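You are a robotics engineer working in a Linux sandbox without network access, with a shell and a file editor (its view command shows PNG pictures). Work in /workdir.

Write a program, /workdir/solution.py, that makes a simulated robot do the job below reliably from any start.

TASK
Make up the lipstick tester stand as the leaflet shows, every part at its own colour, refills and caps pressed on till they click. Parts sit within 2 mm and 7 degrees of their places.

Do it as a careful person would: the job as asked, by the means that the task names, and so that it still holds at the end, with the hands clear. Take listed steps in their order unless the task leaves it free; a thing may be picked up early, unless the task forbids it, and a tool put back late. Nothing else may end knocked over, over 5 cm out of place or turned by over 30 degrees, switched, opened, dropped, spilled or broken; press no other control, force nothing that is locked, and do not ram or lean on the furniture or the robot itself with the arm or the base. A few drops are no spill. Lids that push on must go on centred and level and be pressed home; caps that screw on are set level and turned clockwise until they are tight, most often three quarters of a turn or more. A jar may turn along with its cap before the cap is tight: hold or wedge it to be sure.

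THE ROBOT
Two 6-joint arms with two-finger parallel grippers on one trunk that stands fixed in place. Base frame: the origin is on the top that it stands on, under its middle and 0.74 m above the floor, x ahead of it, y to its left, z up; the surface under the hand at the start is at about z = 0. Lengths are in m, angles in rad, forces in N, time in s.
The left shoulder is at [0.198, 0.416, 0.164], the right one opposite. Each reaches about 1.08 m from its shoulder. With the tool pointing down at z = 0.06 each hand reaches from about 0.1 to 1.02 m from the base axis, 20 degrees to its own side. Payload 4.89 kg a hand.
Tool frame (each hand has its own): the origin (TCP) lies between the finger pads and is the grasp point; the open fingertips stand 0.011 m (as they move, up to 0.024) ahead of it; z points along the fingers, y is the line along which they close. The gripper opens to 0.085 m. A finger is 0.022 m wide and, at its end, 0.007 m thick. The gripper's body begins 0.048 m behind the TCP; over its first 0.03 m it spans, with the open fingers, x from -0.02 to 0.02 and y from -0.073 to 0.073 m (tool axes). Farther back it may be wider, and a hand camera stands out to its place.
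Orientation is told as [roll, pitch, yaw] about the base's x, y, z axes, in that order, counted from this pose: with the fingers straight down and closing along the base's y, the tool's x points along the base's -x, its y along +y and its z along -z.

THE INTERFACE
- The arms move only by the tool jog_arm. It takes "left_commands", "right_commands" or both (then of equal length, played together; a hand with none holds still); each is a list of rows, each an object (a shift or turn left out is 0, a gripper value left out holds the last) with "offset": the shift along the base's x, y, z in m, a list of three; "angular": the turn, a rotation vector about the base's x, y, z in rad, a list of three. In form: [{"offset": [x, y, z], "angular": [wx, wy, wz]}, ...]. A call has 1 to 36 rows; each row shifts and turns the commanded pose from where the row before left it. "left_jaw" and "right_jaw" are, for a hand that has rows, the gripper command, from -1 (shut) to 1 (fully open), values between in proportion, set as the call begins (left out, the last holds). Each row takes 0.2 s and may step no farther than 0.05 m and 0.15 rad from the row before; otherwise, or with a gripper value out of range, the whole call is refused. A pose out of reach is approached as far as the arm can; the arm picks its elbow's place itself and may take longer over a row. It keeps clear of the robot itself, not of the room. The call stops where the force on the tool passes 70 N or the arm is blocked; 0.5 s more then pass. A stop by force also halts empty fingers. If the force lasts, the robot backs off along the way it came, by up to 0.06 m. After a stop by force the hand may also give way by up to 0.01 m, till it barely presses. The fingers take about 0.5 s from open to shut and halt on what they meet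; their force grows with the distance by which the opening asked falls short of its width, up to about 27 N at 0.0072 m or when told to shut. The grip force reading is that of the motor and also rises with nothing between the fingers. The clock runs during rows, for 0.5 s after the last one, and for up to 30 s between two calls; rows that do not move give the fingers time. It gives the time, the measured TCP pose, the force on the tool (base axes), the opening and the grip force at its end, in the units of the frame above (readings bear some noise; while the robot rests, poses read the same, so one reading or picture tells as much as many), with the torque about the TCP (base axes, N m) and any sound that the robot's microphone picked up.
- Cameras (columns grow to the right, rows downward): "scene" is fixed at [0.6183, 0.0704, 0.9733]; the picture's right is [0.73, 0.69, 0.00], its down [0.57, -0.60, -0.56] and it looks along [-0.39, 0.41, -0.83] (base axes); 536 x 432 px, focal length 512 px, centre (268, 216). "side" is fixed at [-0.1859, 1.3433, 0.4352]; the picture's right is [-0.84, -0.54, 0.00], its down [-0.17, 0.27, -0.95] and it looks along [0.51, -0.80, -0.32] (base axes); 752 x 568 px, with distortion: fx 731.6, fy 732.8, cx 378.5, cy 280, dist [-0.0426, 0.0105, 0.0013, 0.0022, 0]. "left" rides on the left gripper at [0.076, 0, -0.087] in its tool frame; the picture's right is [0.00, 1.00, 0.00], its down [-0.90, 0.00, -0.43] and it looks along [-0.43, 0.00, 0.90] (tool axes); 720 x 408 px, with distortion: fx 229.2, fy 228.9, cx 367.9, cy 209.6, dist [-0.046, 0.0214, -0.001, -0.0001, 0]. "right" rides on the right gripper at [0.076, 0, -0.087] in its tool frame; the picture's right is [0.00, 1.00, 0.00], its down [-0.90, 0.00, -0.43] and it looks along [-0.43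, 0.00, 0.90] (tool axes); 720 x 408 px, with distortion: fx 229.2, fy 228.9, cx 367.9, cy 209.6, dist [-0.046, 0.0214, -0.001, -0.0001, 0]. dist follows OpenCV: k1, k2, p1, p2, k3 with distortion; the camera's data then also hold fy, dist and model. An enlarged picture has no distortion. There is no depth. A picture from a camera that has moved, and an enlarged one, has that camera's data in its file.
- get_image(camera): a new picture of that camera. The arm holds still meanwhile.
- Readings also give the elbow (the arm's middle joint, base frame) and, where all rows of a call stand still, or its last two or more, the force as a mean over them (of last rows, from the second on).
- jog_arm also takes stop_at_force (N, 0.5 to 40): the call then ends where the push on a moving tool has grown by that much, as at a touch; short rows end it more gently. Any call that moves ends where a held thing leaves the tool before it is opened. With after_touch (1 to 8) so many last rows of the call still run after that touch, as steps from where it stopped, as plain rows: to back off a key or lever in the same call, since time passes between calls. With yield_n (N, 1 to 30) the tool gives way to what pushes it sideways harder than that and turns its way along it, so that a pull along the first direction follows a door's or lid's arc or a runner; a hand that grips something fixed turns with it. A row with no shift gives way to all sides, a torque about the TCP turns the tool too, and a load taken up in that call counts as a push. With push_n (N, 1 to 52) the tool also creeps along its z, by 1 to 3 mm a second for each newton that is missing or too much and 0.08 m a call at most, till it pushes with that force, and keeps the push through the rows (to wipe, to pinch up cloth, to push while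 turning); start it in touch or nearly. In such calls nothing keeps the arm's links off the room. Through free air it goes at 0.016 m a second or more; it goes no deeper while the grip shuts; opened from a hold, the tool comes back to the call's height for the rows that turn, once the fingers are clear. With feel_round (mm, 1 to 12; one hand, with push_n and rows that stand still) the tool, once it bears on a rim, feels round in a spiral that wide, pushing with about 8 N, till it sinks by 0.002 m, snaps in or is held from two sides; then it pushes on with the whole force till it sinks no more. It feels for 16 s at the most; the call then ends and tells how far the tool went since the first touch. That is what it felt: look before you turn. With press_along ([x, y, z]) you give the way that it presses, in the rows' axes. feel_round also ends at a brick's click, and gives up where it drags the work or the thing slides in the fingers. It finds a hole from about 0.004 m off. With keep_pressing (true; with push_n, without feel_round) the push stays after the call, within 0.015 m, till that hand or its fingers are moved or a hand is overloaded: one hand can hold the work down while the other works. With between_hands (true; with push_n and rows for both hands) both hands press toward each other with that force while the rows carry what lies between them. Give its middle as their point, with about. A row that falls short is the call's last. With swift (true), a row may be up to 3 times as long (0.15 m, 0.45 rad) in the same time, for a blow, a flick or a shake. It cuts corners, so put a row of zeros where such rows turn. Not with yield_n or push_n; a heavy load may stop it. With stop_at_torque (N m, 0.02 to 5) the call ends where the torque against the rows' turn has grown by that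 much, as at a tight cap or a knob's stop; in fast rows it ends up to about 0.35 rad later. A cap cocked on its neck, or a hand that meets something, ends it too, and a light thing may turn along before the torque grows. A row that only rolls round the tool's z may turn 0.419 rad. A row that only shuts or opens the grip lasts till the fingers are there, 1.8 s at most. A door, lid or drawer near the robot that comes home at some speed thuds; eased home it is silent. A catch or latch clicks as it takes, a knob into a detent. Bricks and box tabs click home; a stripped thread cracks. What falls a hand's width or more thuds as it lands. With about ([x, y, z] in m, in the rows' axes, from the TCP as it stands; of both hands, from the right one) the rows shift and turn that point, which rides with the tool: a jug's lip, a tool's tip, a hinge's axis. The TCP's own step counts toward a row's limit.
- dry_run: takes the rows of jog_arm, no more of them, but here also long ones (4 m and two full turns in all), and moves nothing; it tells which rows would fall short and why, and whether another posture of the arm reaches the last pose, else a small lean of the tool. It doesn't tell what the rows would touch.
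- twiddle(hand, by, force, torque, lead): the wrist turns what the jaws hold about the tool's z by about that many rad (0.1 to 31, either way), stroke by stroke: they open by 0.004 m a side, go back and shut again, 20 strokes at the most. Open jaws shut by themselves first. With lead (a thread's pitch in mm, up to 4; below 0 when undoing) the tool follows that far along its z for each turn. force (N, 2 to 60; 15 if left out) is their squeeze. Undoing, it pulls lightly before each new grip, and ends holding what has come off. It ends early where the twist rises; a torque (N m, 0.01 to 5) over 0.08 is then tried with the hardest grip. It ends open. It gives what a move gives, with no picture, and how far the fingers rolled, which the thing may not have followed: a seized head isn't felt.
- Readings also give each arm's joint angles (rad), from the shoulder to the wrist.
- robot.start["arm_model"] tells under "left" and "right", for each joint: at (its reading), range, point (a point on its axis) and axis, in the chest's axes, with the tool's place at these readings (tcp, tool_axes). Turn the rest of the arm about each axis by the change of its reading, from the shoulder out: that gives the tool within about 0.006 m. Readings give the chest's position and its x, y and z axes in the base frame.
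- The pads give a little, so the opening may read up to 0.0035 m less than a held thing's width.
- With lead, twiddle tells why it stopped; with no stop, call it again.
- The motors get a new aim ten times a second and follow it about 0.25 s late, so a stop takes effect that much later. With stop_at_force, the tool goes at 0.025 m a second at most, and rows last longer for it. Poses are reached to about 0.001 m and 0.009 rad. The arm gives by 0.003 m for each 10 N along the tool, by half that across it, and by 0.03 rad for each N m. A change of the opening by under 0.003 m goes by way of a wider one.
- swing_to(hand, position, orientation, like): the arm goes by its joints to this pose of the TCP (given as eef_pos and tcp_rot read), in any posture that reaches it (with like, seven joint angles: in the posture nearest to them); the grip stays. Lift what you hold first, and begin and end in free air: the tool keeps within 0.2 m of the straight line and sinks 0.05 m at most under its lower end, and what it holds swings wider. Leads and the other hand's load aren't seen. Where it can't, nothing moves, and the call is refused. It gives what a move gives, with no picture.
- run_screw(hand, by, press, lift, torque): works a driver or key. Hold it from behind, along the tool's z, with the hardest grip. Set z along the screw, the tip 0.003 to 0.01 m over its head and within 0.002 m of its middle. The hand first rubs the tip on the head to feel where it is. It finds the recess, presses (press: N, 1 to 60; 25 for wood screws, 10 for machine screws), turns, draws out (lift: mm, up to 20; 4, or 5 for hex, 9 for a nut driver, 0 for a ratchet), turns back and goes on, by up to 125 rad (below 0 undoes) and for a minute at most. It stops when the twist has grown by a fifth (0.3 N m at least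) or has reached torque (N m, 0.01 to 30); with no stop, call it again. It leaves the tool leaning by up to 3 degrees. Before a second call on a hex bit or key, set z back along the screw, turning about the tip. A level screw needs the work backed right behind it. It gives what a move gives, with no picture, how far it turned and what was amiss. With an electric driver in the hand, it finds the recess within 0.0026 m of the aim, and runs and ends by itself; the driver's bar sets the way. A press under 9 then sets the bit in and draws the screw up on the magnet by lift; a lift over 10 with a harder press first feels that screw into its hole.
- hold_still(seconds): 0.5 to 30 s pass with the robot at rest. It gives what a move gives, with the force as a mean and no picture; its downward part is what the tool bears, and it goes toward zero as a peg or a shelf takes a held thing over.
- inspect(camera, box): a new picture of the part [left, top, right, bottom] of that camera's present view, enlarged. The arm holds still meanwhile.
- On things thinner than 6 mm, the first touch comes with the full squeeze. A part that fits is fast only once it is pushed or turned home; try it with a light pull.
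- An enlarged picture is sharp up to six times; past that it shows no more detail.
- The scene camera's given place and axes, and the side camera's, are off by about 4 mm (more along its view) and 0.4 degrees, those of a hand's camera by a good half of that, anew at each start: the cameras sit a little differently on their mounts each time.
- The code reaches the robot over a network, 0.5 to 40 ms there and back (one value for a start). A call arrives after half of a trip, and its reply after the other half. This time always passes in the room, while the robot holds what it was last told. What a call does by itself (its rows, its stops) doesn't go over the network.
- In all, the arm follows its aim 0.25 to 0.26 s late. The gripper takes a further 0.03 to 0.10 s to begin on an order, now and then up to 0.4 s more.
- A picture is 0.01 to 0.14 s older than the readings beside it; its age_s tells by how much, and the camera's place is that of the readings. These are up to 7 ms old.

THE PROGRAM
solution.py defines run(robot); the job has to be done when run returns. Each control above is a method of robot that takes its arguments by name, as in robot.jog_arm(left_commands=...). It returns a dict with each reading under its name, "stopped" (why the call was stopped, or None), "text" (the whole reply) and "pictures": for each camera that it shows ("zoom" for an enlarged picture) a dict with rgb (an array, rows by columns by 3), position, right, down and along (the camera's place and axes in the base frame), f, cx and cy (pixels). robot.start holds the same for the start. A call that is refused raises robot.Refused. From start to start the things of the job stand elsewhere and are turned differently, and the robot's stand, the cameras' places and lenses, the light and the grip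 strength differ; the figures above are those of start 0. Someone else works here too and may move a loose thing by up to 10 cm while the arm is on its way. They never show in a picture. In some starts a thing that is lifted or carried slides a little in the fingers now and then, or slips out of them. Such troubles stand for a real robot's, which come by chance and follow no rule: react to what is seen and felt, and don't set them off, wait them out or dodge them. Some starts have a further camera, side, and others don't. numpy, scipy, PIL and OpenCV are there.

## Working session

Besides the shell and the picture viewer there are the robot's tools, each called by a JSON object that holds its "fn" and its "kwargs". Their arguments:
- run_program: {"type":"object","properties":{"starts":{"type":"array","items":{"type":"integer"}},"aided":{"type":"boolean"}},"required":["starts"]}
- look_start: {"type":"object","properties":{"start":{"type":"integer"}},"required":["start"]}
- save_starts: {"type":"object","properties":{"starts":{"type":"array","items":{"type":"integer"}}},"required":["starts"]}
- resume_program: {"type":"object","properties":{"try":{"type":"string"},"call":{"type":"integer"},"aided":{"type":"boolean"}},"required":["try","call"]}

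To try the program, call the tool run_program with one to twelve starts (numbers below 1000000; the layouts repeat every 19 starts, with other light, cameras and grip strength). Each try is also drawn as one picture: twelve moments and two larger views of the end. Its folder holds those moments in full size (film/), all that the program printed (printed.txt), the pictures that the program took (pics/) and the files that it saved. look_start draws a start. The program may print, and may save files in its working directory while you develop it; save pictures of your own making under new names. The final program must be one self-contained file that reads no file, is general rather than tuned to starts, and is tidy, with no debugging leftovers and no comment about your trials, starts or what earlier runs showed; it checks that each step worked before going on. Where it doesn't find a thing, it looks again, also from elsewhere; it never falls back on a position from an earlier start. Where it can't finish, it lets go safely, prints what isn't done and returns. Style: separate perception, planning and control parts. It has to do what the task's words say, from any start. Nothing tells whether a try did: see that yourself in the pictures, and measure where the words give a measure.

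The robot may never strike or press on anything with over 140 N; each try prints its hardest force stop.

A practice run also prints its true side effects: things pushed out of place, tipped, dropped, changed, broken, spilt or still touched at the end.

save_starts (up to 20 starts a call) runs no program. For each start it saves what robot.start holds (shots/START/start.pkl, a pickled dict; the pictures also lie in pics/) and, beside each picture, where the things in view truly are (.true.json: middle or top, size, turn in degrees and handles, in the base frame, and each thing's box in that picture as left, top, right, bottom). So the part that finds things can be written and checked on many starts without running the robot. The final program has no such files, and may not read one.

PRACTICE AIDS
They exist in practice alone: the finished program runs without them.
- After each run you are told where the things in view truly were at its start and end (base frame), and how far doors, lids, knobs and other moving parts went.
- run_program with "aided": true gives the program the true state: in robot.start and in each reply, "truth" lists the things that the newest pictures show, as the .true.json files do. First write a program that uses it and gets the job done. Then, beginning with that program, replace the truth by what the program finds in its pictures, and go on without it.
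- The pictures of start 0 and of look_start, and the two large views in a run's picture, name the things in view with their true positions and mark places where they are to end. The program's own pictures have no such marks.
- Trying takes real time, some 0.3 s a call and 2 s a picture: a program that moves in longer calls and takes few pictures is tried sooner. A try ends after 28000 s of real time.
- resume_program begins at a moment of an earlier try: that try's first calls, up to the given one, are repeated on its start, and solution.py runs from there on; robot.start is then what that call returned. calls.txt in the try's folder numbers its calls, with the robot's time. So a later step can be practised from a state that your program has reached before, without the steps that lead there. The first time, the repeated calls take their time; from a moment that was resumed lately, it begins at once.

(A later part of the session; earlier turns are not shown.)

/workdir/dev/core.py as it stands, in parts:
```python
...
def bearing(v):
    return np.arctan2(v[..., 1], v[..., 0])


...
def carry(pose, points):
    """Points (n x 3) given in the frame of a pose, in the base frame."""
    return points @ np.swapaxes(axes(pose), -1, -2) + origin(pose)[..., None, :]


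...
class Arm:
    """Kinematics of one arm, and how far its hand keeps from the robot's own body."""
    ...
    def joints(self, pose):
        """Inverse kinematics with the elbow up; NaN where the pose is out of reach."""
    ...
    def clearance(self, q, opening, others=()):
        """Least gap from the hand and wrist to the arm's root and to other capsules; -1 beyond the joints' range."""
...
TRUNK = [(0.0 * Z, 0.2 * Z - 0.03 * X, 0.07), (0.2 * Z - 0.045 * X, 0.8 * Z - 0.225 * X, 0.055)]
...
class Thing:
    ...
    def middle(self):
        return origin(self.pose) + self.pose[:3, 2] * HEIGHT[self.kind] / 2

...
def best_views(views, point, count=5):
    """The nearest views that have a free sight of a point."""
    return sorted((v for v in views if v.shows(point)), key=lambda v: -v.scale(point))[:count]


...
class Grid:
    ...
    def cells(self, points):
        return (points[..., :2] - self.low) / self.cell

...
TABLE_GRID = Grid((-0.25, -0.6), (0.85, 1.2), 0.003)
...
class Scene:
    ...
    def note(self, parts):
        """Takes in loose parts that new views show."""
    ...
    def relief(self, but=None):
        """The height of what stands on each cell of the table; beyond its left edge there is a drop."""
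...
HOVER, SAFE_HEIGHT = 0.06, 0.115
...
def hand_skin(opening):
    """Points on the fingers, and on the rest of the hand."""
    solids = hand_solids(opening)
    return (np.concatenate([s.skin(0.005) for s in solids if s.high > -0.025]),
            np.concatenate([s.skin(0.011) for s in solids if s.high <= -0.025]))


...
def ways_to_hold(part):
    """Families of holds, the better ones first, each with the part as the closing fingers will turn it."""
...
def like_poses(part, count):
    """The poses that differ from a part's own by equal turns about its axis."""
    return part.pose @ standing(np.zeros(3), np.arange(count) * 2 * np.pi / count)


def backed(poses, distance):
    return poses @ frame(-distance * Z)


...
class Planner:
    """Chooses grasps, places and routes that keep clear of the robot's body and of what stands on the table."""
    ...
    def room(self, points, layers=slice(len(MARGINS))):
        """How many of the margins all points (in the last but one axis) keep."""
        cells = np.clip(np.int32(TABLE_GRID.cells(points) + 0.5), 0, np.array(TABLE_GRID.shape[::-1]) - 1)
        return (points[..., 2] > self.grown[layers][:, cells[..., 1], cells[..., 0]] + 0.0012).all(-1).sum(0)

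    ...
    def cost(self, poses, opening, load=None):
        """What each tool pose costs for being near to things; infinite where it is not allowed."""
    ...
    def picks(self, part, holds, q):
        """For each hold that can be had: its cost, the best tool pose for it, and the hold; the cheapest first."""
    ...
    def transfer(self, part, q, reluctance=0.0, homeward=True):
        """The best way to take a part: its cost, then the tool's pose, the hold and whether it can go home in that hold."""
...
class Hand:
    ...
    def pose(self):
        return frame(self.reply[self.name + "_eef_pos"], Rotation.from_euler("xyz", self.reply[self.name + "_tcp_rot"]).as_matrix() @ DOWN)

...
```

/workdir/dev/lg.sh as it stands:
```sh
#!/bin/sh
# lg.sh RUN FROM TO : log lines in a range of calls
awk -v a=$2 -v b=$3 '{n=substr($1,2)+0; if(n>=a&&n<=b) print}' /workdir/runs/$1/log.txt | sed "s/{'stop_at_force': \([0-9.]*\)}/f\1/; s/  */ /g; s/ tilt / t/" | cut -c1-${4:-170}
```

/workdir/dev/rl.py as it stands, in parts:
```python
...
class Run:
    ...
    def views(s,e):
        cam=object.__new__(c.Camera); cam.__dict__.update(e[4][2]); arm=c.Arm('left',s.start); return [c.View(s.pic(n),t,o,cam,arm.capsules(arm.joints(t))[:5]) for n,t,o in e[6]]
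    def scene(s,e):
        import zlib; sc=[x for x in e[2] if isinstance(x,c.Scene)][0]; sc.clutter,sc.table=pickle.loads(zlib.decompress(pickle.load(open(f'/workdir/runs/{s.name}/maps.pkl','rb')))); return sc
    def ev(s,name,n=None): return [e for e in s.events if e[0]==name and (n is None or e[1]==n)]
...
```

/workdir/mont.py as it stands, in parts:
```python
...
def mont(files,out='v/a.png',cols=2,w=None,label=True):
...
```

```bash
cd /workdir; cat src/f_plan.py
```

```text
# ======================================================================================
# Planning
# ======================================================================================

GRIP_FROM = {"case": 0.018, "refill": 0.0235, "cap": 0.018, "sign": 0.074}
LYING_HEIGHT = {"case": 0.011, "refill": 0.0105, "cap": 0.0105}
LIKE_TURNS = {"case": 4, "refill": 24, "cap": 24, "sign": 2}
WIDE, AJAR = 0.018, 0.009
HOVER, SAFE_HEIGHT = 0.06, 0.115
MARGINS = (0.0, 0.003, 0.006, 0.009, 0.015, 0.024)
FINGER_COST = np.array([np.inf, 8, 3, 1.2, 0.5, 0.1, 0])
BODY_COST = np.array([np.inf, 20, 8, 3, 1.5, 0.4, 0])
SET_DOWN_COST, LAY_DOWN_COST = 5.0, 15.0


@functools.lru_cache(maxsize=64)
def hand_skin(opening):
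    """Points on the fingers, and on the rest of the hand."""
    solids = hand_solids(opening)
    return (np.concatenate([s.skin(0.005) for s in solids if s.high > -0.025]),
            np.concatenate([s.skin(0.011) for s in solids if s.high <= -0.025]))


@dataclass(eq=False)
class Hold:
    """A way to hold a part: the tool's pose in its frame, and the opening on the way there."""
    pose: np.ndarray
    width: float
    opening: float
    doubt: float
    turns: int
    lean: float
    bite: float
    fits: bool


def make_hold(part, lean, bite=0.009, start=None, play=WIDE, askew=False):
    """The tool leans about its closing line; the pads begin at a height on the part and bite so far past its axis."""
    kind, rotation = part.kind, turn(np.radians(lean) * Y) @ DOWN
    height = (start or GRIP_FROM[kind]) + bite * abs(rotation[2, 2]) + PAD_HALF_WIDTH * abs(rotation[0, 2])
    pose = frame(height * Z + (bite - tip_reach(WIDTH[kind])) * rotation[:, 2], rotation)
    shallow = max(0.009 - bite - 0.008 * abs(rotation[2, 2]) * (abs(lean) > 42), 0)
    edge_on = kind == "sign" and lean > -5
    doubt = 200 * shallow + 20 * (0.009 - bite) + 200 * (WIDE - play) + 3 * askew + bool(start) + 2 * edge_on
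    return Hold(pose, WIDTH[kind], WIDTH[kind] * (1.4 if askew else 1) + play, doubt, 24 if askew else LIKE_TURNS[kind], lean, bite,
                not start and not askew and -30 <= lean <= 76)


def usual_holds(part):
    leans = (0, 10, -10, 20, -20, 30, -30, 40) + (() if part.kind == "sign" else (50, 60, 68, 75, -45, -55))
    bites = (0.009,) if part.tilt < 0.3 or part.kind == "sign" else (0.009, 0.006, 0.004, 0.0025, 0.001)
    return [make_hold(part, lean, bite) for lean in leans for bite in bites]


def corner_holds(sign, play=WIDE, higher=0.0):
    """Holds all along the sign's top edge and round its upper corners."""
    return [replace(hold, pose=shifted(hold.pose, aside * X + higher * Z), doubt=hold.doubt + 20 * abs(aside) + 200 * higher, fits=True)
            for hold in (make_hold(sign, lean, play=play) for lean in range(-60, 91, 15))
            for aside in (-0.052, -0.03, 0, 0.03, 0.052) if aside * hold.lean > 0 or abs(hold.lean) <= 30]


def awkward_holds(part):
    """Holds for a part that is hard to get at; most are only good for moving it to a better place."""
    if part.kind == "sign":
        return corner_holds(part) + corner_holds(part, AJAR) + corner_holds(part, AJAR, 0.01)
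    if part.tilt < 0.3:
        return [make_hold(part, lean, bite, None, play, askew) for lean in (-45, -30, -15, 0, 15, 30, 40, 50, 60)
                for play in (WIDE, AJAR) for bite, askew in ((0.009, False), (0.005, False), (0.001, False), (0.009, True), (-0.004, False))
                if part.kind == "case" or (bite > 0.002 and not askew)]
    if part.tilt > np.pi - 0.3:
        return [make_hold(part, side * lean, bite, start, play) for side in (1, -1) for lean in (120, 132, 144, 162, 180)
                for bite in (0.009, 0.004, 0.001) for start in (0.002, 0.008) for play in (WIDE, AJAR)]
    return [make_hold(part, side * lean, bite, start, play) for side in (1, -1) for lean in range(28, 156, 8)
            for bite in (0.008, 0.004, 0.001, -0.001) for start in (None, 0.016, 0.010, 0.004) for play in (WIDE, AJAR)]


def endwise_holds(part):
    """Holds by the two ends, for a part that lies along something; a refill's bullet is touched only as a last resort."""
    length = HEIGHT[part.kind]
    return [Hold(frame(length / 2 * Z + (bite - tip_reach(length)) * X + aside * Y, np.array([side * Y, side * Z, X]).T),
                 length, length + play, 2 + 200 * (WIDE - play) + 20 * (part.kind == "refill"), 24, 0, bite, False)
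            for side in (1, -1) for aside in (0, 0.007, -0.007) for bite in (0.006, 0.002) for play in (WIDE, AJAR)]


def presses():
    """Ways to press on the lying sign with the open fingertips: the tool's pose and the tips in its frame, and a doubt."""
    places = [(0, 0, yaw) for yaw in range(0, 360, 30)] + [(side * 0.036, 0, yaw) for side in (1, -1) for yaw in (0, 180)]
    places += [(0, side * 0.056, yaw) for side in (1, -1) for yaw in (90, 270)]
    for (x, y, yaw), lean in itertools.product(places, np.radians([0, 20, -20, 35, -35])):
        touch = np.linalg.inv(flat_sign(0 * X, 0.0)) @ pointing_down((x, y, WIDTH["sign"]), np.radians(yaw))
        tool = touch @ frame(0 * X, turn(lean * Y)) @ frame((np.sign(lean) * PAD_HALF_WIDTH, 0, -tip_reach(FULL_OPENING)))
        yield tool, carry(touch, np.array([0.046 * Y, -0.046 * Y])), 0.5 * bool(x or y) + 3 * abs(lean) + 1.5 * (not y) * np.sin(np.radians(yaw)) ** 2


def span(part, tool):
    """How far apart a part keeps the fingers."""
    return (HEIGHT if abs(part.pose[:3, 2] @ tool[:3, 1]) > 0.85 else WIDTH)[part.kind]


def fills(opening, part, tool):
    return max(span(part, tool) - 0.0055, 0.0015) < opening < span(part, tool) + 0.011


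def ways_to_hold(part):
    """Families of holds, the better ones first, each with the part as the closing fingers will turn it."""
    yield part, usual_holds(part)
    yield part, awkward_holds(part)
    if part.kind != "sign" and abs(part.pose[2, 2]) < 0.6:
        yield replace(part), endwise_holds(part)
    if part.kind != "sign" and abs(part.pose[2, 2]) < 0.2:
        for skew in np.radians([20, -20, 40, -40]):
            play = AJAR + (2 * PAD_HALF_WIDTH * abs(np.sin(skew)) + WIDTH[part.kind]) / np.cos(skew) - WIDTH[part.kind]
            holds = [make_hold(part, side * lean, bite, HEIGHT[part.kind] / 2 - PAD_HALF_WIDTH + 0.003 * (part.kind == "refill"), play)
                     for side in (1, -1) for lean in range(28, 156, 8) for bite in (0.005, 0.001)]
            yield replace(part, pose=nudged(part, np.r_[0 * X, skew * Z])), [replace(hold, doubt=3 + 5 * abs(skew)) for hold in holds]


def like_poses(part, count):
    """The poses that differ from a part's own by equal turns about its axis."""
    return part.pose @ standing(np.zeros(3), np.arange(count) * 2 * np.pi / count)


def backed(poses, distance):
    return poses @ frame(-distance * Z)


def rise(part):
    """How far a part has to go straight up to come free."""
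    return 0.012 if part.corners[:, 2].min() < 0.003 else 0.03


def clamped(part, tool, opening):
    """A part as the closing fingers leave it: midway between them and square to their pads, or a case by two corners."""
    inside = np.linalg.inv(tool) @ part.pose
    if span(part, tool) > WIDTH[part.kind]:
        return replace(part, pose=shifted(part.pose, tool[:3, 1] * ((origin(tool) - part.middle) @ tool[:3, 1])))
    axis = unit(inside[:3, 2] * (1, 0, 1))
    squared = frame(carry(inside, HEIGHT[part.kind] / 2 * Z[None])[0] * (1, 0, 1) - HEIGHT[part.kind] / 2 * axis,
                    np.stack([np.cross(Y, axis), Y, axis], -1))
    askew = part.kind == "case" and part.tilt < 0.3 and opening > WIDTH["case"] + 0.005
    return replace(part, pose=tool @ squared @ standing(np.zeros(3), askew * np.pi / 4))


def nearest_like(goal, pose):
    """Of the poses that look the same as a goal, the one nearest to this pose."""
    spin = bearing((axes(goal.pose).T @ axes(pose))[:, 1]) - np.pi / 2
    spin -= wrap(spin, 2 * np.pi / LIKE_TURNS[goal.kind]) * (goal.kind in ("case", "sign"))
    return goal.pose @ standing(np.zeros(3), spin)


def load_points(part, tool):
    """Points on a held part, in the tool's frame."""
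    return carry(np.linalg.inv(tool), part.skin(0.008))


def survey_pose(base, reach, azimuth, height):
    """The tool pointing down, with the wide side of the picture along the arm."""
    return pointing_down(base * (1, 1, 0) + reach * heading(azimuth) + height * Z, azimuth - np.pi / 2)


def next_part(scene, base, setbacks):
    """The part to do next: of the first unfinished step, the one with the fewest setbacks and the nearest seat.

    A cap that will stand in the shoulder's way goes last in its step.
    """
    def rank(key):
        reach = norm((scene.seat(*key).middle - base)[:2])
        return setbacks[key] // 3, key[0] == "cap" and reach < 0.21, reach
    return next((min(set(step) - scene.seated, key=rank) for step in STEPS if not scene.seated.issuperset(step)), None)


class Planner:
    """Chooses grasps, places and routes that keep clear of the robot's body and of what stands on the table."""

    def __init__(self, arm, others, scene, part_key=None):
        self.arm, self.others, self.scene = arm, others, scene
        self.heights, self.rests = scene.relief(part_key), {}
        self.grown = np.array([cv2.dilate(self.heights, disc(margin)) for margin in MARGINS + (0.045,)])
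        points = np.concatenate([thing.skin(0.015) for thing in scene.things(part_key) if thing.kind != "stand"] + [np.zeros((0, 3))])
        self.tall = points[(points[:, 2] > 0.07) & (norm(points - arm.base) < 0.3)]
        self.bounds = TABLE_GRID.low + TABLE_GRID.cell * np.percentile(np.argwhere(scene.table)[:, ::-1], (0.1, 99.9), 0)

    def room(self, points, layers=slice(len(MARGINS))):
        """How many of the margins all points (in the last but one axis) keep."""
        cells = np.clip(np.int32(TABLE_GRID.cells(points) + 0.5), 0, np.array(TABLE_GRID.shape[::-1]) - 1)
        return (points[..., 2] > self.grown[layers][:, cells[..., 1], cells[..., 0]] + 0.0012).all(-1).sum(0)

    def shoulder_cost(self, q, points):
        gap = self.arm.shoulder_gap(q, points)
        return np.where(gap > 0.002, 5 * ramp(gap, 0.022, 0.002), np.inf)

    def elbow_cost(self, q):
        """The camera does not see what stands on the floor behind the arm, so the elbow should stay near the table."""
        ends = np.stack(self.arm.capsules(q)[5][:2], -2)[..., :2]
        return 14 * ramp(abs(ends - np.clip(ends, *self.bounds)).sum(-1).max(-1), 0.2, 0.28) ** 2

    def cost(self, poses, opening, load=None):
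        """What each tool pose costs for being near to things; infinite where it is not allowed."""
        fingers, body = hand_skin(round(opening, 3))
        cost = np.full(len(poses), np.inf)
        outposts = np.concatenate([square(PAD_HALF_WIDTH, opening / 2 + out) + (tip_reach(opening) - back) * Z
                                   for out, back in ((0, 0), (0.008, 0), (0.015, 0.01), (0.03, 0.036))])
        index = np.flatnonzero(self.room(carry(poses, outposts), slice(1)))
        if len(index) > 600:
            cost[index] = np.concatenate([self.cost(poses[some], opening, load) for some in np.array_split(index, len(index) // 300)])
            return cost
        q = self.arm.joints(poses[index])
        gap = self.arm.clearance(np.nan_to_num(q, nan=9.0), opening, self.others)
        index, q, gap = (a[gap > 0.003] for a in (index, q, gap))
        wrist = np.concatenate([np.linspace(a, b, 5, axis=-2) - r * Z for a, b, r in self.arm.capsules(q)[6:9]], -2)
        cost[index] = (2 * ramp(gap, 0.025, 0.007) + 8 * ramp(gap, 0.007, 0.003) + self.shoulder_cost(q, self.tall) + self.elbow_cost(q)
                       + np.where(self.room(wrist, slice(-1, None)), 0, np.inf) + BODY_COST[self.room(carry(poses[index], body))])
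        if load is not None:
            cost[index] += self.shoulder_cost(q, carry(poses[index], load))
            fingers = np.concatenate([fingers, load])
        cost[index] += FINGER_COST[self.room(carry(poses[index], fingers))]
        return cost

    def worst(self, stages):
        """The greatest cost of each candidate over several stages, each given as poses and opening."""
        cost = np.zeros(len(stages[0][0]))
        for poses, opening in stages:
            good = np.isfinite(cost)
            cost[good] = np.maximum(cost[good], self.cost(poses[good], opening))
        return cost

    def sight(self, poses, thing):
        """For each tool pose, the share of a thing's upper half that the camera sees past the other things."""
        points = np.linspace(thing.middle, thing.ends[1], 3)
        lines = np.linspace(points, carry(poses, CAMERA_EYE[None]), 90, axis=-2)
        return self.room(lines[..., 5:, :], slice(1)).mean(-1)

    def effort(self, poses, q):
        """A small cost for leaning the tool and for moving the joints far."""
        lean = np.arccos(np.clip(-poses[:, 2, 2], -1, 1))
        return lean + 0.5 * ramp(-poses[:, 2, 0], 0, 1) + 0.15 * np.nan_to_num(abs(self.arm.joints(poses) - q).max(-1))

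    def picks(self, part, holds, q):
        """For each hold that can be had: its cost, the best tool pose for it, and the hold; the cheapest first."""
        found = []
        for width, opening, turns in sorted({(hold.width, hold.opening, hold.turns) for hold in holds}):
            group = [hold for hold in holds if (hold.width, hold.opening, hold.turns) == (width, opening, turns)]
            poses = (like_poses(part, turns) @ np.array([hold.pose for hold in group])[:, None]).reshape(-1, 4, 4)
            cost = self.worst([(poses, opening), (poses, width), (shifted(poses, rise(part) * Z), width)]
                              + [(backed(poses, HOVER * share), opening) for share in (0.3, 0.6, 1)]) + self.effort(poses, q)
            good = np.isfinite(cost)
            cost[good] += 1.5 * (1 - self.sight(poses[good], part))
            found += [(costs.min() + hold.doubt, options[costs.argmin()], hold) for hold, costs, options
                      in zip(group, cost.reshape(-1, turns), poses.reshape(-1, turns, 4, 4)) if np.isfinite(costs.min())]
        return sorted(found, key=lambda pick: pick[0])

    def lowering(self, part, goals, hold, lift, q):
        """The cost of lowering a held part to each of these goals, letting go and rising again."""
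        poses, opening = goals @ hold, span(part, part.pose @ hold) + AJAR
        return self.worst([(shifted(poses, lift * share * Z), opening) for share in (0, 0.3, 0.6, 1)]) + self.effort(poses, q)

    def fitting(self, part, hold, q):
        """The cost of pressing a held part home, and the best pose of the part for that."""
        goals = like_poses(self.scene.seat(*part.key), LIKE_TURNS[part.kind])
        cost = self.lowering(part, goals, hold, SAFE_HEIGHT - SEAT[part.kind], q)
        marks = carry(np.linalg.inv(shifted(goals @ hold, 0.03 * Z)), swatch_middles(self.scene.stand.pose)).reshape(-1, 3)
        hidden = np.any([solid.hides(CAMERA_EYE, marks, 0.005) for solid in hand_solids(WIDTH[part.kind])[1:]], 0)
        cost += 0.3 * hidden.reshape(-1, 4).sum(1) + 2 * ramp(hold[2, 2], -0.6, -0.25)
        cost += self.shoulder_cost(np.nan_to_num(self.arm.joints(goals @ hold)), self.scene.seat(*part.key).skin(0.015))
        return cost.min(), goals[cost.argmin()]

    def pressing(self, part, q):
        """The best way to grip a part that stands in its seat, in the form that transfer gives."""
        picks = self.picks(part, [make_hold(part, lean, play=WIDE if part.key == SIGN else AJAR) for lean in (0, 15, -15, 30, -30, 45)], q)
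        return (*picks[0][1:], True) if picks else None

    def free_spots(self, near, count=5):
        """Places on the table with room all round, within easy reach, the nearest first."""
        room = cv2.distanceTransform(np.uint8(self.scene.table & (self.heights == 0)), cv2.DIST_L2, 5) * TABLE_GRID.cell
        cells = np.argwhere(room[::4, ::4] > 0.03) * 4
        points = np.c_[TABLE_GRID.low + TABLE_GRID.cell * cells[:, ::-1], np.zeros(len(cells))]
        reach = norm((points - self.arm.base)[:, :2])
        cost = norm(points - near) + 12 * np.maximum(0.08 - room[tuple(cells.T)], 0) + 5 * np.maximum(abs(reach - 0.36) - 0.1, 0)
        spots = []
        for point in points[np.argsort(cost)[:800]]:
            if len(spots) < count and all(norm(point - spot) > 0.05 for spot in spots):
                spots.append(point)
        return spots

    def resting_poses(self, part, q):
        """Poses for a part on free spots: upright, lying and on its head, each with the cost of going on from there."""
        if part.key not in self.rests:
            spots = standing(np.reshape(self.free_spots(part.middle * (1, 1, 0)), (-1, 1, 3)), np.radians(np.arange(0, 360, 15))).reshape(-1, 4, 4)
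            level = frame(LYING_HEIGHT[part.kind] * Z - HEIGHT[part.kind] / 2 * X, turn(np.pi / 2 * Y))
            lying = (spots[:, None] @ level @ standing(np.zeros(3), np.arange(4) * np.pi / 2)).reshape(-1, 4, 4)
            hold = make_hold(part, 56, 0.0025)
            onward = self.worst([(backed(lying @ hold.pose, far), hold.opening) for far in (0, HOVER)]) + self.effort(lying @ hold.pose, q)
            self.rests[part.key] = (np.concatenate([spots, lying, spots @ frame(HEIGHT[part.kind] * Z, DOWN)]),
                                    np.r_[np.zeros(len(spots)), LAY_DOWN_COST + onward.reshape(-1, 4).min(1).repeat(4), np.full(len(spots), 3 * LAY_DOWN_COST)])
        return self.rests[part.key]

    def setting_down(self, part, hold, q):
        """The cost of putting a held part on a free spot, and its pose there."""
        goals, onward = self.resting_poses(part, q)
        cost = self.lowering(part, goals, hold, 0.04, q) + onward
        return (cost.min(), goals[cost.argmin()]) if len(goals) else (np.inf, None)

    def transfer(self, part, q, reluctance=0.0, homeward=True):
        """The best way to take a part: its cost, then the tool's pose, the hold and whether it can go home in that hold."""
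        least, best, detour = np.inf, None, None
        for turned, holds in ways_to_hold(part):
            picks = self.picks(turned, holds, q) if least > SET_DOWN_COST + 3 + LAY_DOWN_COST * (turned is not part) else []
            for cost, pose, hold in picks:
                if homeward and hold.fits and cost < least:
                    cost += self.fitting(part, hold.pose, self.arm.joints(pose))[0]
                    if cost < least:
                        least, best = cost, (pose, hold, True)
            if part.kind == "sign" or least < SET_DOWN_COST + 2:
                continue
            upright = replace(part, pose=np.eye(4))
            detour = detour or SET_DOWN_COST + reluctance + min(20, *(self.fitting(part, hold.pose, q)[0] for hold in usual_holds(upright)))
            for cost, pose, hold in sorted({(pick[2].lean, pick[2].bite > 0.005): pick for pick in picks[::-1]}.values(), key=lambda pick: pick[0]):
                if cost + detour < least:
                    cost += detour + self.setting_down(part, hold.pose, self.arm.joints(pose))[0]
                    if cost < least:
                        least, best = cost, (pose, hold, False)
        return least, best

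    def blocker(self, part, q):
        """The loose neighbour that is most in the way of taking a part, if it could be taken without such neighbours."""
        near = [other for other in self.scene.loose.values()
                if other.key != part.key and other.kind != "sign" and norm(other.middle - part.middle) < 0.12]
        cleared = replace(self.scene, loose={key: other for key, other in self.scene.loose.items() if other not in near})
        plan = near and Planner(self.arm, self.others, cleared, part.key).transfer(part, q)[1]
        if not plan:
            return None
        hand = carry(plan[0], np.concatenate(hand_skin(round(plan[1].opening, 3))))
        return min(near, key=lambda other: segment_distance(hand, *other.ends).min())

    def overhang_cost(self, sign, poses, q):
        """The cost of taking the sign home from each of these poses, in which it lies out over the table's edge."""
        cost = np.full(len(poses), np.inf)
        for hold in corner_holds(sign):
            tools = (poses[:, None] @ like_poses(replace(sign, pose=np.eye(4)), 2) @ hold.pose).reshape(-1, 4, 4)
            taking = self.worst([(backed(tools, far), hold.opening) for far in (0, -0.005, HOVER)]).reshape(-1, 2).min(1)
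            if np.isfinite(taking).any():
                cost = np.minimum(cost, taking + hold.doubt + self.fitting(sign, hold.pose, q)[0])
        return cost

    def slide_path(self, sign, q):
        """Poses in which a fallen sign slides past everything to the table's left edge, where the fingers can take it; or None."""
        yaws = np.radians(np.arange(0, 360, 15))
        rows, columns = np.mgrid[self.scene.edge_row - 6:0:-4, :TABLE_GRID.shape[1]:4]
        places = np.stack([columns, rows, 0 * rows], -1) * TABLE_GRID.cell + np.r_[TABLE_GRID.low, 0]
        reach = norm((places - self.arm.base)[..., :2])
        toll = 1 + 4 * ramp(reach, 0.26, 0.19) + 50 * (ramp(reach, 0.19, 0.17) + ramp(reach, 0.66, 0.72) + ramp(places[..., 0] - self.bounds[0, 0], 0.12, 0.06))
        toll += 2 * (cv2.dilate(self.heights, disc(0.11)) > 0.09)[rows, columns]
        offsets, taken = np.stack(np.meshgrid(*[np.arange(-32, 33) * TABLE_GRID.cell] * 2, [0]), -1)[:, :, 0], np.float32(self.grown[2] > 0)
        covers = [np.float32((abs(offsets @ heading(yaw)) < 0.05) & (abs(offsets @ heading(yaw + np.pi / 2)) < 0.07)) for yaw in yaws]
        toll = toll + 3 * np.sqrt([abs(cv2.filter2D(taken, -1, cover)[rows, columns]) for cover in covers])
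        first = (np.argmin(abs(wrap(yaws - bearing(sign.pose[:3, 2])))), *np.unravel_index(np.argmin(norm(places - sign.middle)), reach.shape))
        total = np.full(toll.shape, np.inf)
        total[first] = 0
        for _ in range(120):
            slid = ndimage.minimum_filter(total, (1, 3, 3))
            total = np.minimum(total, np.minimum(slid, ndimage.minimum_filter1d(slid, 3, 0, mode="wrap") + 0.9) + toll)
        ends = np.argwhere(np.isfinite(total[:, 0]) & (abs(places[0, :, 0] - self.arm.base[0] - 0.36) < 0.14) & (np.arange(reach.shape[1]) % 2 == 0))
        cost = 0.03 * total[:, 0][tuple(ends.T)] + self.overhang_cost(sign, flat_sign(places[0, ends[:, 1]], yaws[ends[:, 0]]), q)
        if not np.isfinite(cost).any():
            return None
        nodes, steps = [np.insert(ends[cost.argmin()], 1, 0)], np.array(list(itertools.product((-1, 0, 1), repeat=3)))
        while total[tuple(nodes[-1])] > 0:
            near = np.c_[(nodes[-1][0] + steps[:, 0]) % len(yaws), np.clip(nodes[-1][1:] + steps[:, 1:], 0, np.array(reach.shape) - 1)]
            nodes.append(near[np.argmin(total[tuple(near.T)] + 0.9 * abs(steps[:, 0]) + 0.02 * norm(steps))])
        return np.array([flat_sign(sign.middle, bearing(sign.pose[:3, 2]))] + [flat_sign(places[r, c], yaws[k]) for k, r, c in nodes[-2::-1]])

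    def dragging(self, sign, path):
        """Tool poses that press on the sign with the open fingertips and take it as far along a path as they can."""
        best, edge = (np.inf, []), TABLE_GRID.point(self.scene.edge_row, 0)[1]
        face = sign.pose[:3, 1] / sign.pose[2, 1]
        for press, tips, doubt in presses():
            tools, tips = path @ press, carry(path, tips)
            levels = sign.middle[2] - (tips[0] - sign.middle)[:, :2] @ face[:2]
            high = max(levels.max() - WIDTH["sign"] / 2, 0) * (norm(origin(path) - origin(path[0])) < 0.06)
            cost = self.cost(shifted(tools, high[:, None] * Z + 0.002 * Z), FULL_OPENING)
            jumps = np.r_[0, abs(np.diff(self.arm.joints(tools), axis=0)).max(1)]
            count = np.logical_and.accumulate((cost < 9) & (jumps < 1) & (tips[..., 1].max(1) < edge + 0.03) & (tips[..., 1].min(1) < edge - 0.012)).sum()
            if count > 1:
                worth = cost[:count].max() + 2 * (len(path) - count) + 300 * np.ptp(levels) + doubt
                best = min(best, (worth, shifted(tools[:count], high[0] * Z)), key=lambda b: b[0])
        return best[1]

    def climbs(self, pose, height, opening, load):
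        """The best way from a pose up to where the hand and its load pass over everything, and its cost."""
        points = np.concatenate(hand_skin(round(opening, 3)) + (() if load is None else (load,)))
        up = max(0.0, height - carry(pose, points)[:, 2].min())
        out = unit((origin(pose) - self.arm.base) * (1, 1, 0))
        ways = [between(pose, shifted(pose, up * Z + far * out), 8) for far in (0, 0.03, 0.06, 0.1, 0.15, -0.04, -0.08)]
        ways += [between(pose, backed(pose, far), 8) for far in (0.06, 0.12) if far * -pose[2, 2] >= up]
        costs = self.cost(np.concatenate(ways), opening, load).reshape(len(ways), 8)
        stuck = np.logical_and.accumulate(np.isinf(costs), 1) & (np.arange(8) < 5) & np.isfinite(self.arm.joints(np.array(ways))).all(-1)
        costs = np.where(stuck, 100, costs)[:, 1:].mean(1) + 2 * norm(origin(np.array(ways)[:, -1]) - origin(pose))
        return ways[costs.argmin()], costs.min()

    def route(self, start, goal, opening, load=None):
        """Legs of tool poses from start to goal: straight if it is near, else up, across by the joints and down."""
        direct = between(start, goal, 8)
        if norm(origin(goal) - origin(start)) < 0.07 and norm(rotvec(axes(goal) @ axes(start).T)) < 0.5:
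            if np.isfinite(self.cost(direct[1:], opening, load)).all():
                return [direct]
        best = (np.inf, None)
        for height in (SAFE_HEIGHT + 0.015, 0.18, 0.24, 0.30):
            (up, first), (down, last) = (self.climbs(pose, height, opening, load) for pose in (start, goal))
            if not np.isfinite(first + last):
                continue
            ends = self.arm.joints(np.array([up[-1], down[-1]]))
            for stops in self.detours(ends, height):
                across = self.arm.links(np.concatenate([np.linspace(a, b, int(abs(b - a).max() / 0.05) + 2)[1:]
                                                        for a, b in zip(stops, stops[1:])]))["pose"]
                cost = self.cost(across, opening, load).max() + 0.3 * len(stops) + 5 * height
                best = min(best, (cost, [up, across, between(down[-1], goal, 8)]), key=lambda b: b[0])
                if best[0] < 3.5:
                    return best[1]
        return best[1]

    def detours(self, ends, height):
        """Joint postures to pass through: none, then ones with the tool upright at an easy reach."""
        yield ends
        for reach in (0.32, 0.42):
            easy = self.arm.joints(pointing_down(self.arm.base * (1, 1, 0) + reach * X + (height + 0.07) * Z, 0.0))
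            first, last = (np.r_[end[0], easy[1:5], end[5]] for end in ends)
            yield ends[0], (first + last) / 2, ends[1]
            yield ends[0], first, last, ends[1]

    def viewpoints(self, thing, opening, q, count, height, load=None):
        """Tool poses from which the camera looks down on a thing from different sides."""
        point = thing.middle
        yaws, aside = (a.ravel() for a in np.meshgrid(np.radians(np.arange(0, 360, 20)), (0.0, 0.06, 0.12, 0.18)))
        out = unit((point - self.arm.base) * (1, 1, 0))
        poses = pointing_down(point * (1, 1, 0) + height * Z + aside[:, None] * out + 0.02 * heading(yaws), yaws)
        if thing.kind == "sign":
            poses, aside = np.concatenate([poses @ frame(side * Y) for side in (0.11, -0.11)]), np.tile(aside, 2)
        eyes = carry(poses, CAMERA_EYE[None])[:, 0]
        toward_fingers = -dot(poses[:, :3, 0], unit(point - eyes))
        cost = (self.cost(poses, opening, load) + self.effort(poses, q) + 10 * aside
                + 12 * ramp(toward_fingers, 0.45, 0.65) + 5 * (1 - self.sight(poses, thing)))
        chosen = []
        while len(chosen) < count and np.isfinite(cost.min()):
            chosen.append(poses[cost.argmin()])
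            cost = cost + 6 * ramp(norm(eyes - eyes[cost.argmin()]), 0.15, 0.0)
        return chosen
```

```bash
cd /workdir/dev; export OMP_NUM_THREADS=1; sh lg.sh 025_start120 158 260 200 | grep -v -E 'jog|see_stand|line_up' | cut -c1-190; for n in 31 35 288; do sh lg.sh 025_start120 $n $n 2000 | grep find_parts | tr ';' '\n' | grep -E 'refill'; done
```

```text
#158 260s locate_stand stand s0.92 d(-0.2 0.2 0.0) a(0.0 0.0 0.1) err (-0.1 0.1 0.0) t0/0
#158 260s find_parts orange refill 0.71 err (-0.2 -0.7 -0.6) t97/97; pink cap 0.67 err (-0.7 -0.2 0.0) tilt 0/0; red case 0.65 err (-0.4 -0.4 0.0) tilt 0/0; red refill 0.64 err (-0.1 0.5 0.5
#158 260s transfer c0.8 lean 0 doubt 0.0 direct True
#161 273s see_loose red case s0.97 d(0.3 0.3 0.0) a(0.0 0.0 3.1) err (-0.0 -0.1 0.0) t0/0
#166 280s see_gripped red case s0.92 d(0.3 0.0 -0.1) a(0.0 0.0 0.0) err (0.2 -0.1 -0.1) t0/1
#168 286s TROUBLE the part is not in the fingers
#168 286s bring_home [('case', 'red')]
#168 286s search [('case', 'red')]
#169 287s TROUBLE the arm did not get where it was sent
#169 287s bring_home [('case', 'red')]
#169 287s search [('case', 'red')]
#178 304s locate_stand stand s0.92 d(0.5 -0.2 0.0) a(0.0 0.0 -0.0) err (0.4 -0.1 0.0) t0/0
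#178 304s find_parts orange cap 0.69 err (-0.6 -0.1 0.0) t0/0; pink cap 0.68 err (-0.7 -0.3 0.0) tilt 0/0; red cap 0.66 err (-0.8 0.6 0.0) tilt 0/0; orange refill 0.58 err (-0.2 -1.0 -0.6) t
#178 304s transfer c8.3 lean -45 doubt 0.3 direct False
#181 315s see_loose red case s0.51 d(-0.3 -0.1 0.0) a(0.0 0.0 0.6) err (-0.3 1.6 4.0) t90/45
#186 321s see_gripped red case s0.59 d(0.7 3.0 -0.2) a(0.0 0.0 0.0) err (0.3 4.6 3.8) t90/45
#187 323s set_down 
#189 329s see_held red case s0.51 d(-1.5 0.6 0.2) a(2.1 3.6 0.0) err (1.8 -0.6 5.1) t4/45
#194 336s bring_home [('case', 'red')]
#194 336s transfer c0.5 lean 0 doubt 0.0 direct True
#197 342s see_loose red case s0.40 d(10.0 -4.8 0.0) a(91.6 154.9 0.0) err (1.0 0.2 7.0) t180/90
#197 342s transfer c33.0 lean -120 doubt 1.3 direct False
#199 348s see_loose red case s0.33 d(-4.8 3.0 0.0) a(0.0 0.0 4.6) err (-3.8 3.3 7.0) t180/90
#199 348s transfer c32.9 lean -120 doubt 1.3 direct False
#201 351s see_loose red case s0.41 d(-0.1 -0.8 0.0) a(0.0 0.0 -2.7) err (-3.9 2.5 7.0) t180/90
#206 357s see_held red case s0.66 d(2.1 -1.2 6.4) a(-4.7 -8.3 -0.0) err (-3.1 3.5 13.4) t170/90
#206 357s see_gripped red case s0.66 d(1.4 0.3 6.4) a(-4.7 -8.3 -0.0) err (-3.1 3.5 13.4) t170/90
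#207 360s set_down 
#209 367s see_held red case s0.73 d(8.5 10.7 -0.7) a(25.8 -25.7 -0.2) err (-2.0 -1.3 1.2) t53/168
#213 375s bring_home [('case', 'red')]
#213 375s transfer c3.5 lean 50 doubt 0.4 direct True
#216 384s see_loose red case s0.49 d(-10.8 -11.2 0.0) a(130.5 -124.0 0.0) err (-4.8 -5.2 -7.0) t90/180
#216 384s transfer c4.1 lean 60 doubt 0.3 direct True
#219 393s see_loose red case s0.56 d(8.7 9.3 -0.0) a(130.1 -124.4 0.0) err (3.9 4.1 -7.0) t90/180
#219 393s transfer c3.6 lean 50 doubt 0.4 direct True
#222 403s see_loose red case s0.55 d(-9.8 -8.3 0.0) a(122.4 -132.0 -0.0) err (-5.9 -4.2 -7.0) t90/180
#222 403s transfer c4.0 lean 50 doubt 0.4 direct True
#225 412s see_loose red case s0.52 d(11.8 7.4 -0.0) a(113.7 -139.6 -0.0) err (5.9 3.2 -7.0) t90/180
#225 412s TROUBLE the part does not hold still
#225 412s bring_home [('case', 'red')]
#225 412s search [('case', 'red')]
#233 435s locate_stand stand s0.80 d(0.6 -1.1 0.0) a(0.0 0.0 0.1) err (1.0 -1.1 0.0) t0/0
#233 435s find_parts pink cap 0.73 err (0.3 -0.6 0.0) t0/0; red cap 0.67 err (-0.2 0.6 0.0) tilt 0/0; red case 0.27 err (-0.2 -0.3 0.0) tilt 180/180
#233 435s leads (0.126 0.834) (0.043 0.225) (0.067 -0.047) | true [([0.128, 0.834, 0.018], 180)]
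#239 451s find_parts 
#247 475s find_parts red refill 0.79 err (-0.4 0.7 0.5) t0/0
#253 489s find_parts 
 orange refill 0.70 err (-0.1 -0.8 -0.6) tilt 97/97
 pink refill 0.60 err (-0.1 -0.8 0.5) tilt 0/0
 red refill 0.55 err (-0.4 0.4 0.5) tilt 0/0
 purple refill 0.49 err (-0.9 0.1 0.7) tilt 2/0
 orange refill 0.70 err (-0.1 -0.8 -0.6) tilt 97/97
 pink refill 0.60 err (-0.1 -0.8 0.5) tilt 0/0
 red refill 0.55 err (-0.4 0.4 0.5) tilt 0/0
 purple refill 0.49 err (-0.9 0.1 0.7) tilt 2/0
#288 543s find_parts orange refill 0.70 err (-0.2 -0.6 -0.6) t97/97
 pink refill 0.58 err (-0.2 -0.2 0.5) tilt 0/0
 red refill 0.57 err (-0.2 0.7 0.5) tilt 0/0
 purple refill 0.44 err (-2.2 1.5 1.1) tilt 6/0
```

```bash
cd /workdir/dev; export OMP_NUM_THREADS=1; cat > g18.py <<'EOF'
from rl import *
from core import *
# g18.py RUN CALL NAME : the relief round a part at a find_parts event, and the plan
R=Run(sys.argv[1]); e=R.ev('find_parts',int(sys.argv[2]))[0]; sc=R.scene(e); col,kind=sys.argv[3].split(); key=(kind,col)
sc.note([p for p in e[3] if p.key==key]); part=sc.loose[key]; print(part.middle,part.pose[:3,2],'rack',sc.rack and (sc.rack.middle,np.degrees(bearing(sc.rack.pose[:3,0]))))
print({k:v.middle.round(3).tolist() for k,v in sc.loose.items()})
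H=sc.relief(None); c0=np.int32(TABLE_GRID.cells(part.middle)); h=75
im=cv2.applyColorMap(np.uint8(np.clip(H[c0[1]-h:c0[1]+h,max(c0[0]-h,0):c0[0]+h]/0.12,0,1)*255),cv2.COLORMAP_JET)[::-1]
V=best_views(R.views(e),part.middle,2)
mont([cv2.resize(im,(450,450),interpolation=0)]+[v.rgb[...,::-1] for v in V[:1]],'/workdir/v/a.png',2,w=500)
arm=Arm('left',R.start); P=Planner(arm,TRUNK,sc,key); q=arm.joints(e[4][0]); print(arm.base)
for turned,holds in ways_to_hold(part):
    pk=P.picks(turned,holds,q); print(len(holds),[(round(c,1),h.lean,h.bite) for c,_,h in pk[:4]])
print(P.transfer(part,q)[0])
EOF
python g18.py 025_start120 467 "orange refill"
```

```text
[0.1915 0.3458 0.0094] [ 0.4043 -0.9065 -0.1219] rack (array([0.2673, 0.3512, 0.014 ]), np.float64(2.849237295100739))
{('refill', 'orange'): [0.191, 0.346, 0.009], ('cap', 'pink'): [0.292, 0.752, 0.024], ('cap', 'orange'): [0.401, 0.835, 0.024], ('cap', 'red'): [0.36, 0.933, 0.024], ('cap', 'purple'): [0.444, 0.666, 0.024], ('refill', 'red'): [0.129, 0.209, 0.032], ('sign', ''): [0.378, 0.284, 0.055]}
[0.06   0.42   0.1641]
70 []
1024 []
24 []
64 []
64 []
64 []
64 []
inf
```

View /workdir/v/a.png

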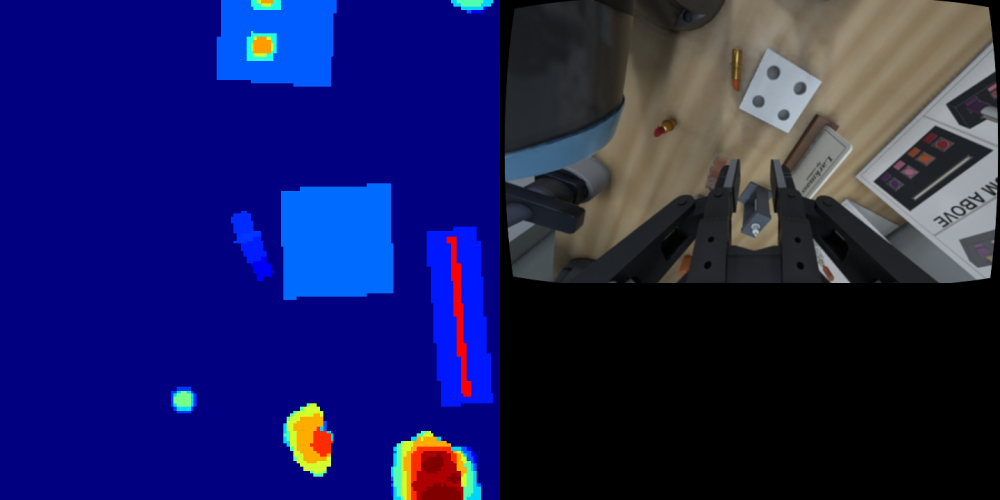

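```bash
cd /workdir/dev; export OMP_NUM_THREADS=1; for r in 009_start6 012_start6 013_start6 018_start6 019_start6; do echo $r; grep -h -A4 "bring_home \[('refill', 'orange')\]" ../runs/$r/log.txt | grep -E 'transfer|see_loose' | cut -c1-130 | head -4; done; cat > g19.py <<'EOF'
from rl import *
from core import *
R=Run(sys.argv[1]); e=R.ev('find_parts',int(sys.argv[2]))[0]; sc=R.scene(e); col,kind=sys.argv[3].split(); key=(kind,col)
sc.note([p for p in e[3] if p.key==key]); part=sc.loose[key]
arm=Arm('left',R.start); P=Planner(arm,TRUNK,sc,key); q=arm.joints(e[4][0])
for fam,(turned,holds) in enumerate(ways_to_hold(part)):
  rows=[]
  for h in holds:
    poses=like_poses(turned,h.turns)@h.pose
    f,b=hand_skin(round(h.opening,3))
    fr=P.room(carry(poses,f)); br=P.room(carry(poses,b)); Q=arm.joints(poses); gap=arm.clearance(np.nan_to_num(Q,nan=9.0),h.opening,TRUNK)
    c0=P.cost(poses,h.opening); c1=P.cost(backed(poses,HOVER),h.opening); c2=P.cost(backed(poses,0.3*HOVER),h.opening); c3=P.cost(poses,h.width)
    for k in np.flatnonzero((fr>0)&(br>0)): rows.append((round(gap[k]*1e3,1),h.lean,h.bite,round(h.opening,3),k,fr[k],br[k],[round(float(c[k]),1) for c in(c0,c2,c1,c3)],poses[k][:3,2].round(2),Q[k].round(2)))
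  print('family',fam,len(rows))
  for r in sorted(rows,key=lambda r:-r[0])[:6]: print('  ',*r)
EOF
python g19.py 025_start120 467 "orange refill"
```

```text
009_start6
012_start6
013_start6
#165 256s   transfer c17.9 lean 68 doubt 3.3 direct False
#167 263s   see_loose orange refill s0.88 d(0.3 0.2 0.0) a(0.0 0.0 -0.7) err (-0.2 -0.6 -0.6) tilt 97/97
#180 286s   transfer c0.7 lean 0 doubt 0.0 direct True
#183 293s   see_loose orange refill s0.90 d(-1.1 1.3 0.0) a(0.0 0.0 0.0) err (-0.1 0.3 0.5) tilt 0/0
018_start6
019_start6
family 0 0
family 1 284
   -11.1 68 -0.001 0.025 13 1 5 [inf, 3.5, 0.0, inf] [ 0.02  0.54 -0.84] [ 0.45 -0.36  2.81  2.2   2.09  2.54]
   -11.1 -68 -0.001 0.025 1 1 6 [inf, 3.1, 0.0, inf] [ 0.02  0.54 -0.84] [ 0.45 -0.36  2.81  2.2   2.09 -0.6 ]
   -17.1 68 -0.001 0.025 13 1 5 [inf, inf, 0.0, inf] [ 0.02  0.54 -0.84] [ 0.43 -0.39  2.82  2.19  2.09  2.52]
   -17.1 -68 -0.001 0.025 1 1 6 [inf, inf, 0.0, inf] [ 0.02  0.54 -0.84] [ 0.43 -0.39  2.82  2.19  2.09 -0.62]
   -1000.0 76 0.001 0.025 13 2 6 [inf, inf, 1.2, inf] [ 0.09  0.43 -0.9 ] [ 0.3  -0.64  2.9   2.21  2.02  2.32]
   -1000.0 76 -0.001 0.025 13 1 6 [inf, inf, 0.5, inf] [ 0.09  0.43 -0.9 ] [ 0.33 -0.6   2.88  2.22  2.02  2.35]
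family 2 11
   -1000.0 0 0.002 0.081 2 1 6 [inf, inf, inf, inf] [ 0.41  0.3  -0.86] [ 0.35 -1.11  3.08  2.29  2.01 -2.48]
   -1000.0 0 0.002 0.081 4 1 5 [inf, inf, inf, inf] [ 0.77  0.41 -0.5 ] [ 1.12  1.5   3.1   4.52  2.62 -1.63]
   -1000.0 0 0.006 0.081 0 1 6 [inf, inf, inf, inf] [-0.05  0.11 -0.99] [-0.23 -1.02  2.91  1.86  1.69 -2.95]
   -1000.0 0 0.002 0.081 0 1 6 [inf, inf, inf, inf] [-0.05  0.11 -0.99] [-0.23 -1.03  2.9   1.85  1.69 -2.95]
   -1000.0 0 0.002 0.081 1 2 6 [inf, inf, inf, inf] [ 0.19  0.21 -0.96] [-0.03 -1.38  2.97  1.79  1.78 -2.79]
   -1000.0 0 0.002 0.072 0 1 6 [inf, inf, inf, inf] [-0.05  0.11 -0.99] [-0.23 -1.03  2.9   1.85  1.69 -2.95]
family 3 2
   -1000.0 140 0.001 0.034 12 1 6 [inf, inf, inf, inf] [ 0.47 -0.49 -0.73] [nan nan nan nan nan nan]
   -1000.0 -140 0.001 0.034 0 1 6 [inf, inf, inf, inf] [ 0.47 -0.49 -0.73] [nan nan nan nan nan nan]
family 4 0
family 5 9
   -1000.0 116 0.001 0.048 12 1 6 [inf, inf, inf, inf] [ 0.29 -0.14 -0.95] [nan nan nan nan nan nan]
   -1000.0 124 0.001 0.048 12 1 6 [inf, inf, inf, inf] [ 0.41 -0.2  -0.89] [nan nan nan nan nan nan]
   -1000.0 132 0.001 0.048 12 2 6 [inf, inf, inf, inf] [ 0.52 -0.25 -0.82] [nan nan nan nan nan nan]
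   -1000.0 140 0.001 0.048 12 2 6 [inf, inf, inf, inf] [ 0.61 -0.3  -0.73] [nan nan nan nan nan nan]
   -1000.0 148 0.001 0.048 12 3 6 [inf, inf, inf, inf] [ 0.7  -0.34 -0.63] [nan nan nan nan nan nan]
   -1000.0 -116 0.001 0.048 0 1 6 [inf, inf, inf, inf] [ 0.29 -0.14 -0.95] [nan nan nan nan nan nan]
family 6 0grep: ../runs/009_start6/log.txt: No such file or directory
```

```bash
cd /workdir/dev; export OMP_NUM_THREADS=1; cat pl1.py; python pl1.py 6; python - <<'EOF'
from rl import *
for n in ('013_start6','025_start120'):
    R=Run(n); print(R.start['chest position'],R.start['arm_model']['left']['point'][0]); e=R.ev('find_parts')[0]
    print([ (p.name,p.middle.round(4),p.pose[:3,2].round(3)) for p in e[3] if p.name=='orange refill'], e[5].get('refill holder'), e[5].get('orange lipstick refill'))
EOF
```

```text
from lib import *
from core import *
import time,resource
S=pickle.load(open('scenes.pkl','rb'))
def pole(arm,P):
    q=arm.joints(P); q=q[np.isfinite(q).all(1)]
    return min(segment_distance(np.linspace(u,v,12),np.array([-.225,.665,-.5]),np.array([-.225,.665,1.])).min()-r for u,v,r in arm.capsules(q)[4:7])
for s in map(int,sys.argv[1:]):
    sc,start,_=S[s]; arm,rarm=Arm('left',start),Arm('right',start); others=TRUNK+rarm.capsules(np.array([0.5,0,1.05,2.62,np.pi/2,0.6]))
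    cur=pointing_down(np.array([.36,.42,.24]),0.); t0=time.time(); o=[]; worst=0; G=1
    while (k:=next_part(sc,arm.base,Counter())):
          kind=k[0]
          for rep in range(4):
            p=sc.loose[k]; P=Planner(arm,others,sc,k); q=arm.joints(cur); t1=time.time(); c,b=P.transfer(p,q,8*rep); w=WIDTH[kind]; worst=max(worst,time.time()-t1)
            if b is None: o.append(f'{p.name}:NONE r={norm((p.middle-arm.base)[:2]):.3f}'); break
            pose,H,direct=b; hold=H.pose; lean=H.lean
            r1=Planner(arm,others,sc).route(cur,backed(pose,HOVER),H.opening)
            load=load_points(p,pose)
            if direct: c2,g=P.fitting(p,hold,q); top=shifted(g@hold,(SAFE_HEIGHT-SEAT[kind])*Z)
            else: c2,g=P.setting_down(p,hold,q); top=shifted(g@hold,.04*Z)
            r2=P.route(shifted(pose,rise(p)*Z),top,w,load); cur=top
            G=min(G,pole(arm,np.concatenate((r1 or [])+(r2 or [])+[(g@hold)[None],pose[None]])))
            if c>5 or r1 is None or r2 is None or rep or kind=='sign': o.append('%s c%.1f/%.1f l%.0f d%.1f%s%s%s'%(p.name,c,c2,lean,H.doubt,'' if direct else ' STAND' if g[2,2]>.5 else ' LAY',' R1' if r1 is None else '',' R2' if r2 is None else ''))
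            if direct: break
            sc.loose[k]=replace(p,pose=g)
          sc.loose.pop(k); sc.seated.add(k)
    P=Planner(arm,others,sc); vs=P.viewpoints(replace(sc.stand,kind="display"),.03,arm.joints(cur),3,.19); ok=sum(P.route(cur,v,.03) is not None for v in vs)
    print(s,'%.0f/%.0fs'%(time.time()-t0,worst),'v%d'%ok,'pole %.3f %.3f'%(G,pole(arm,np.array(vs))) if s in(1,5) else '','; '.join(o),flush=True)
print(resource.getrusage(0).ru_maxrss//1024,'MB')
6 6/1s v3  orange refill c17.3/1.5 l68 d4.0 STAND; orange refill c0.7/0.5 l0 d0.0; sign c1.5/0.8 l-10 d0.0
150 MB
[-0.0002, 0.0, 0.164] [0.06, 0.42, 0.0]
[('orange refill', array([0.1915, 0.3452, 0.0094]), array([ 0.405, -0.906, -0.122]))] {'name': 'refill holder', 'centre': [0.272, 0.354, 0.014], 'size': [0.096, 0.096, 0.028], 'yaw': -87.0, 'tilt': 0, 'foot_top_z': [0.0, 0.028]} {'name': 'orange lipstick refill', 'centre': [0.192, 0.346, 0.01], 'size': [0.021, 0.021, 0.063], 'yaw': -163.0, 'tilt': 97, 'foot_top_z': [-0.009, 0.028]}
[0.0, -0.0, 0.1641] [0.06, 0.42, 0.0]
[('orange refill', array([0.1919, 0.3452, 0.0094]), array([ 0.411, -0.903, -0.122]))] {'name': 'refill holder', 'centre': [0.272, 0.354, 0.014], 'size': [0.096, 0.096, 0.028], 'yaw': -87.0, 'tilt': 0, 'foot_top_z': [0.0, 0.028]} {'name': 'orange lipstick refill', 'centre': [0.192, 0.346, 0.01], 'size': [0.021, 0.021, 0.063], 'yaw': -163.0, 'tilt': 97, 'foot_top_z': [-0.009, 0.028]}
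```

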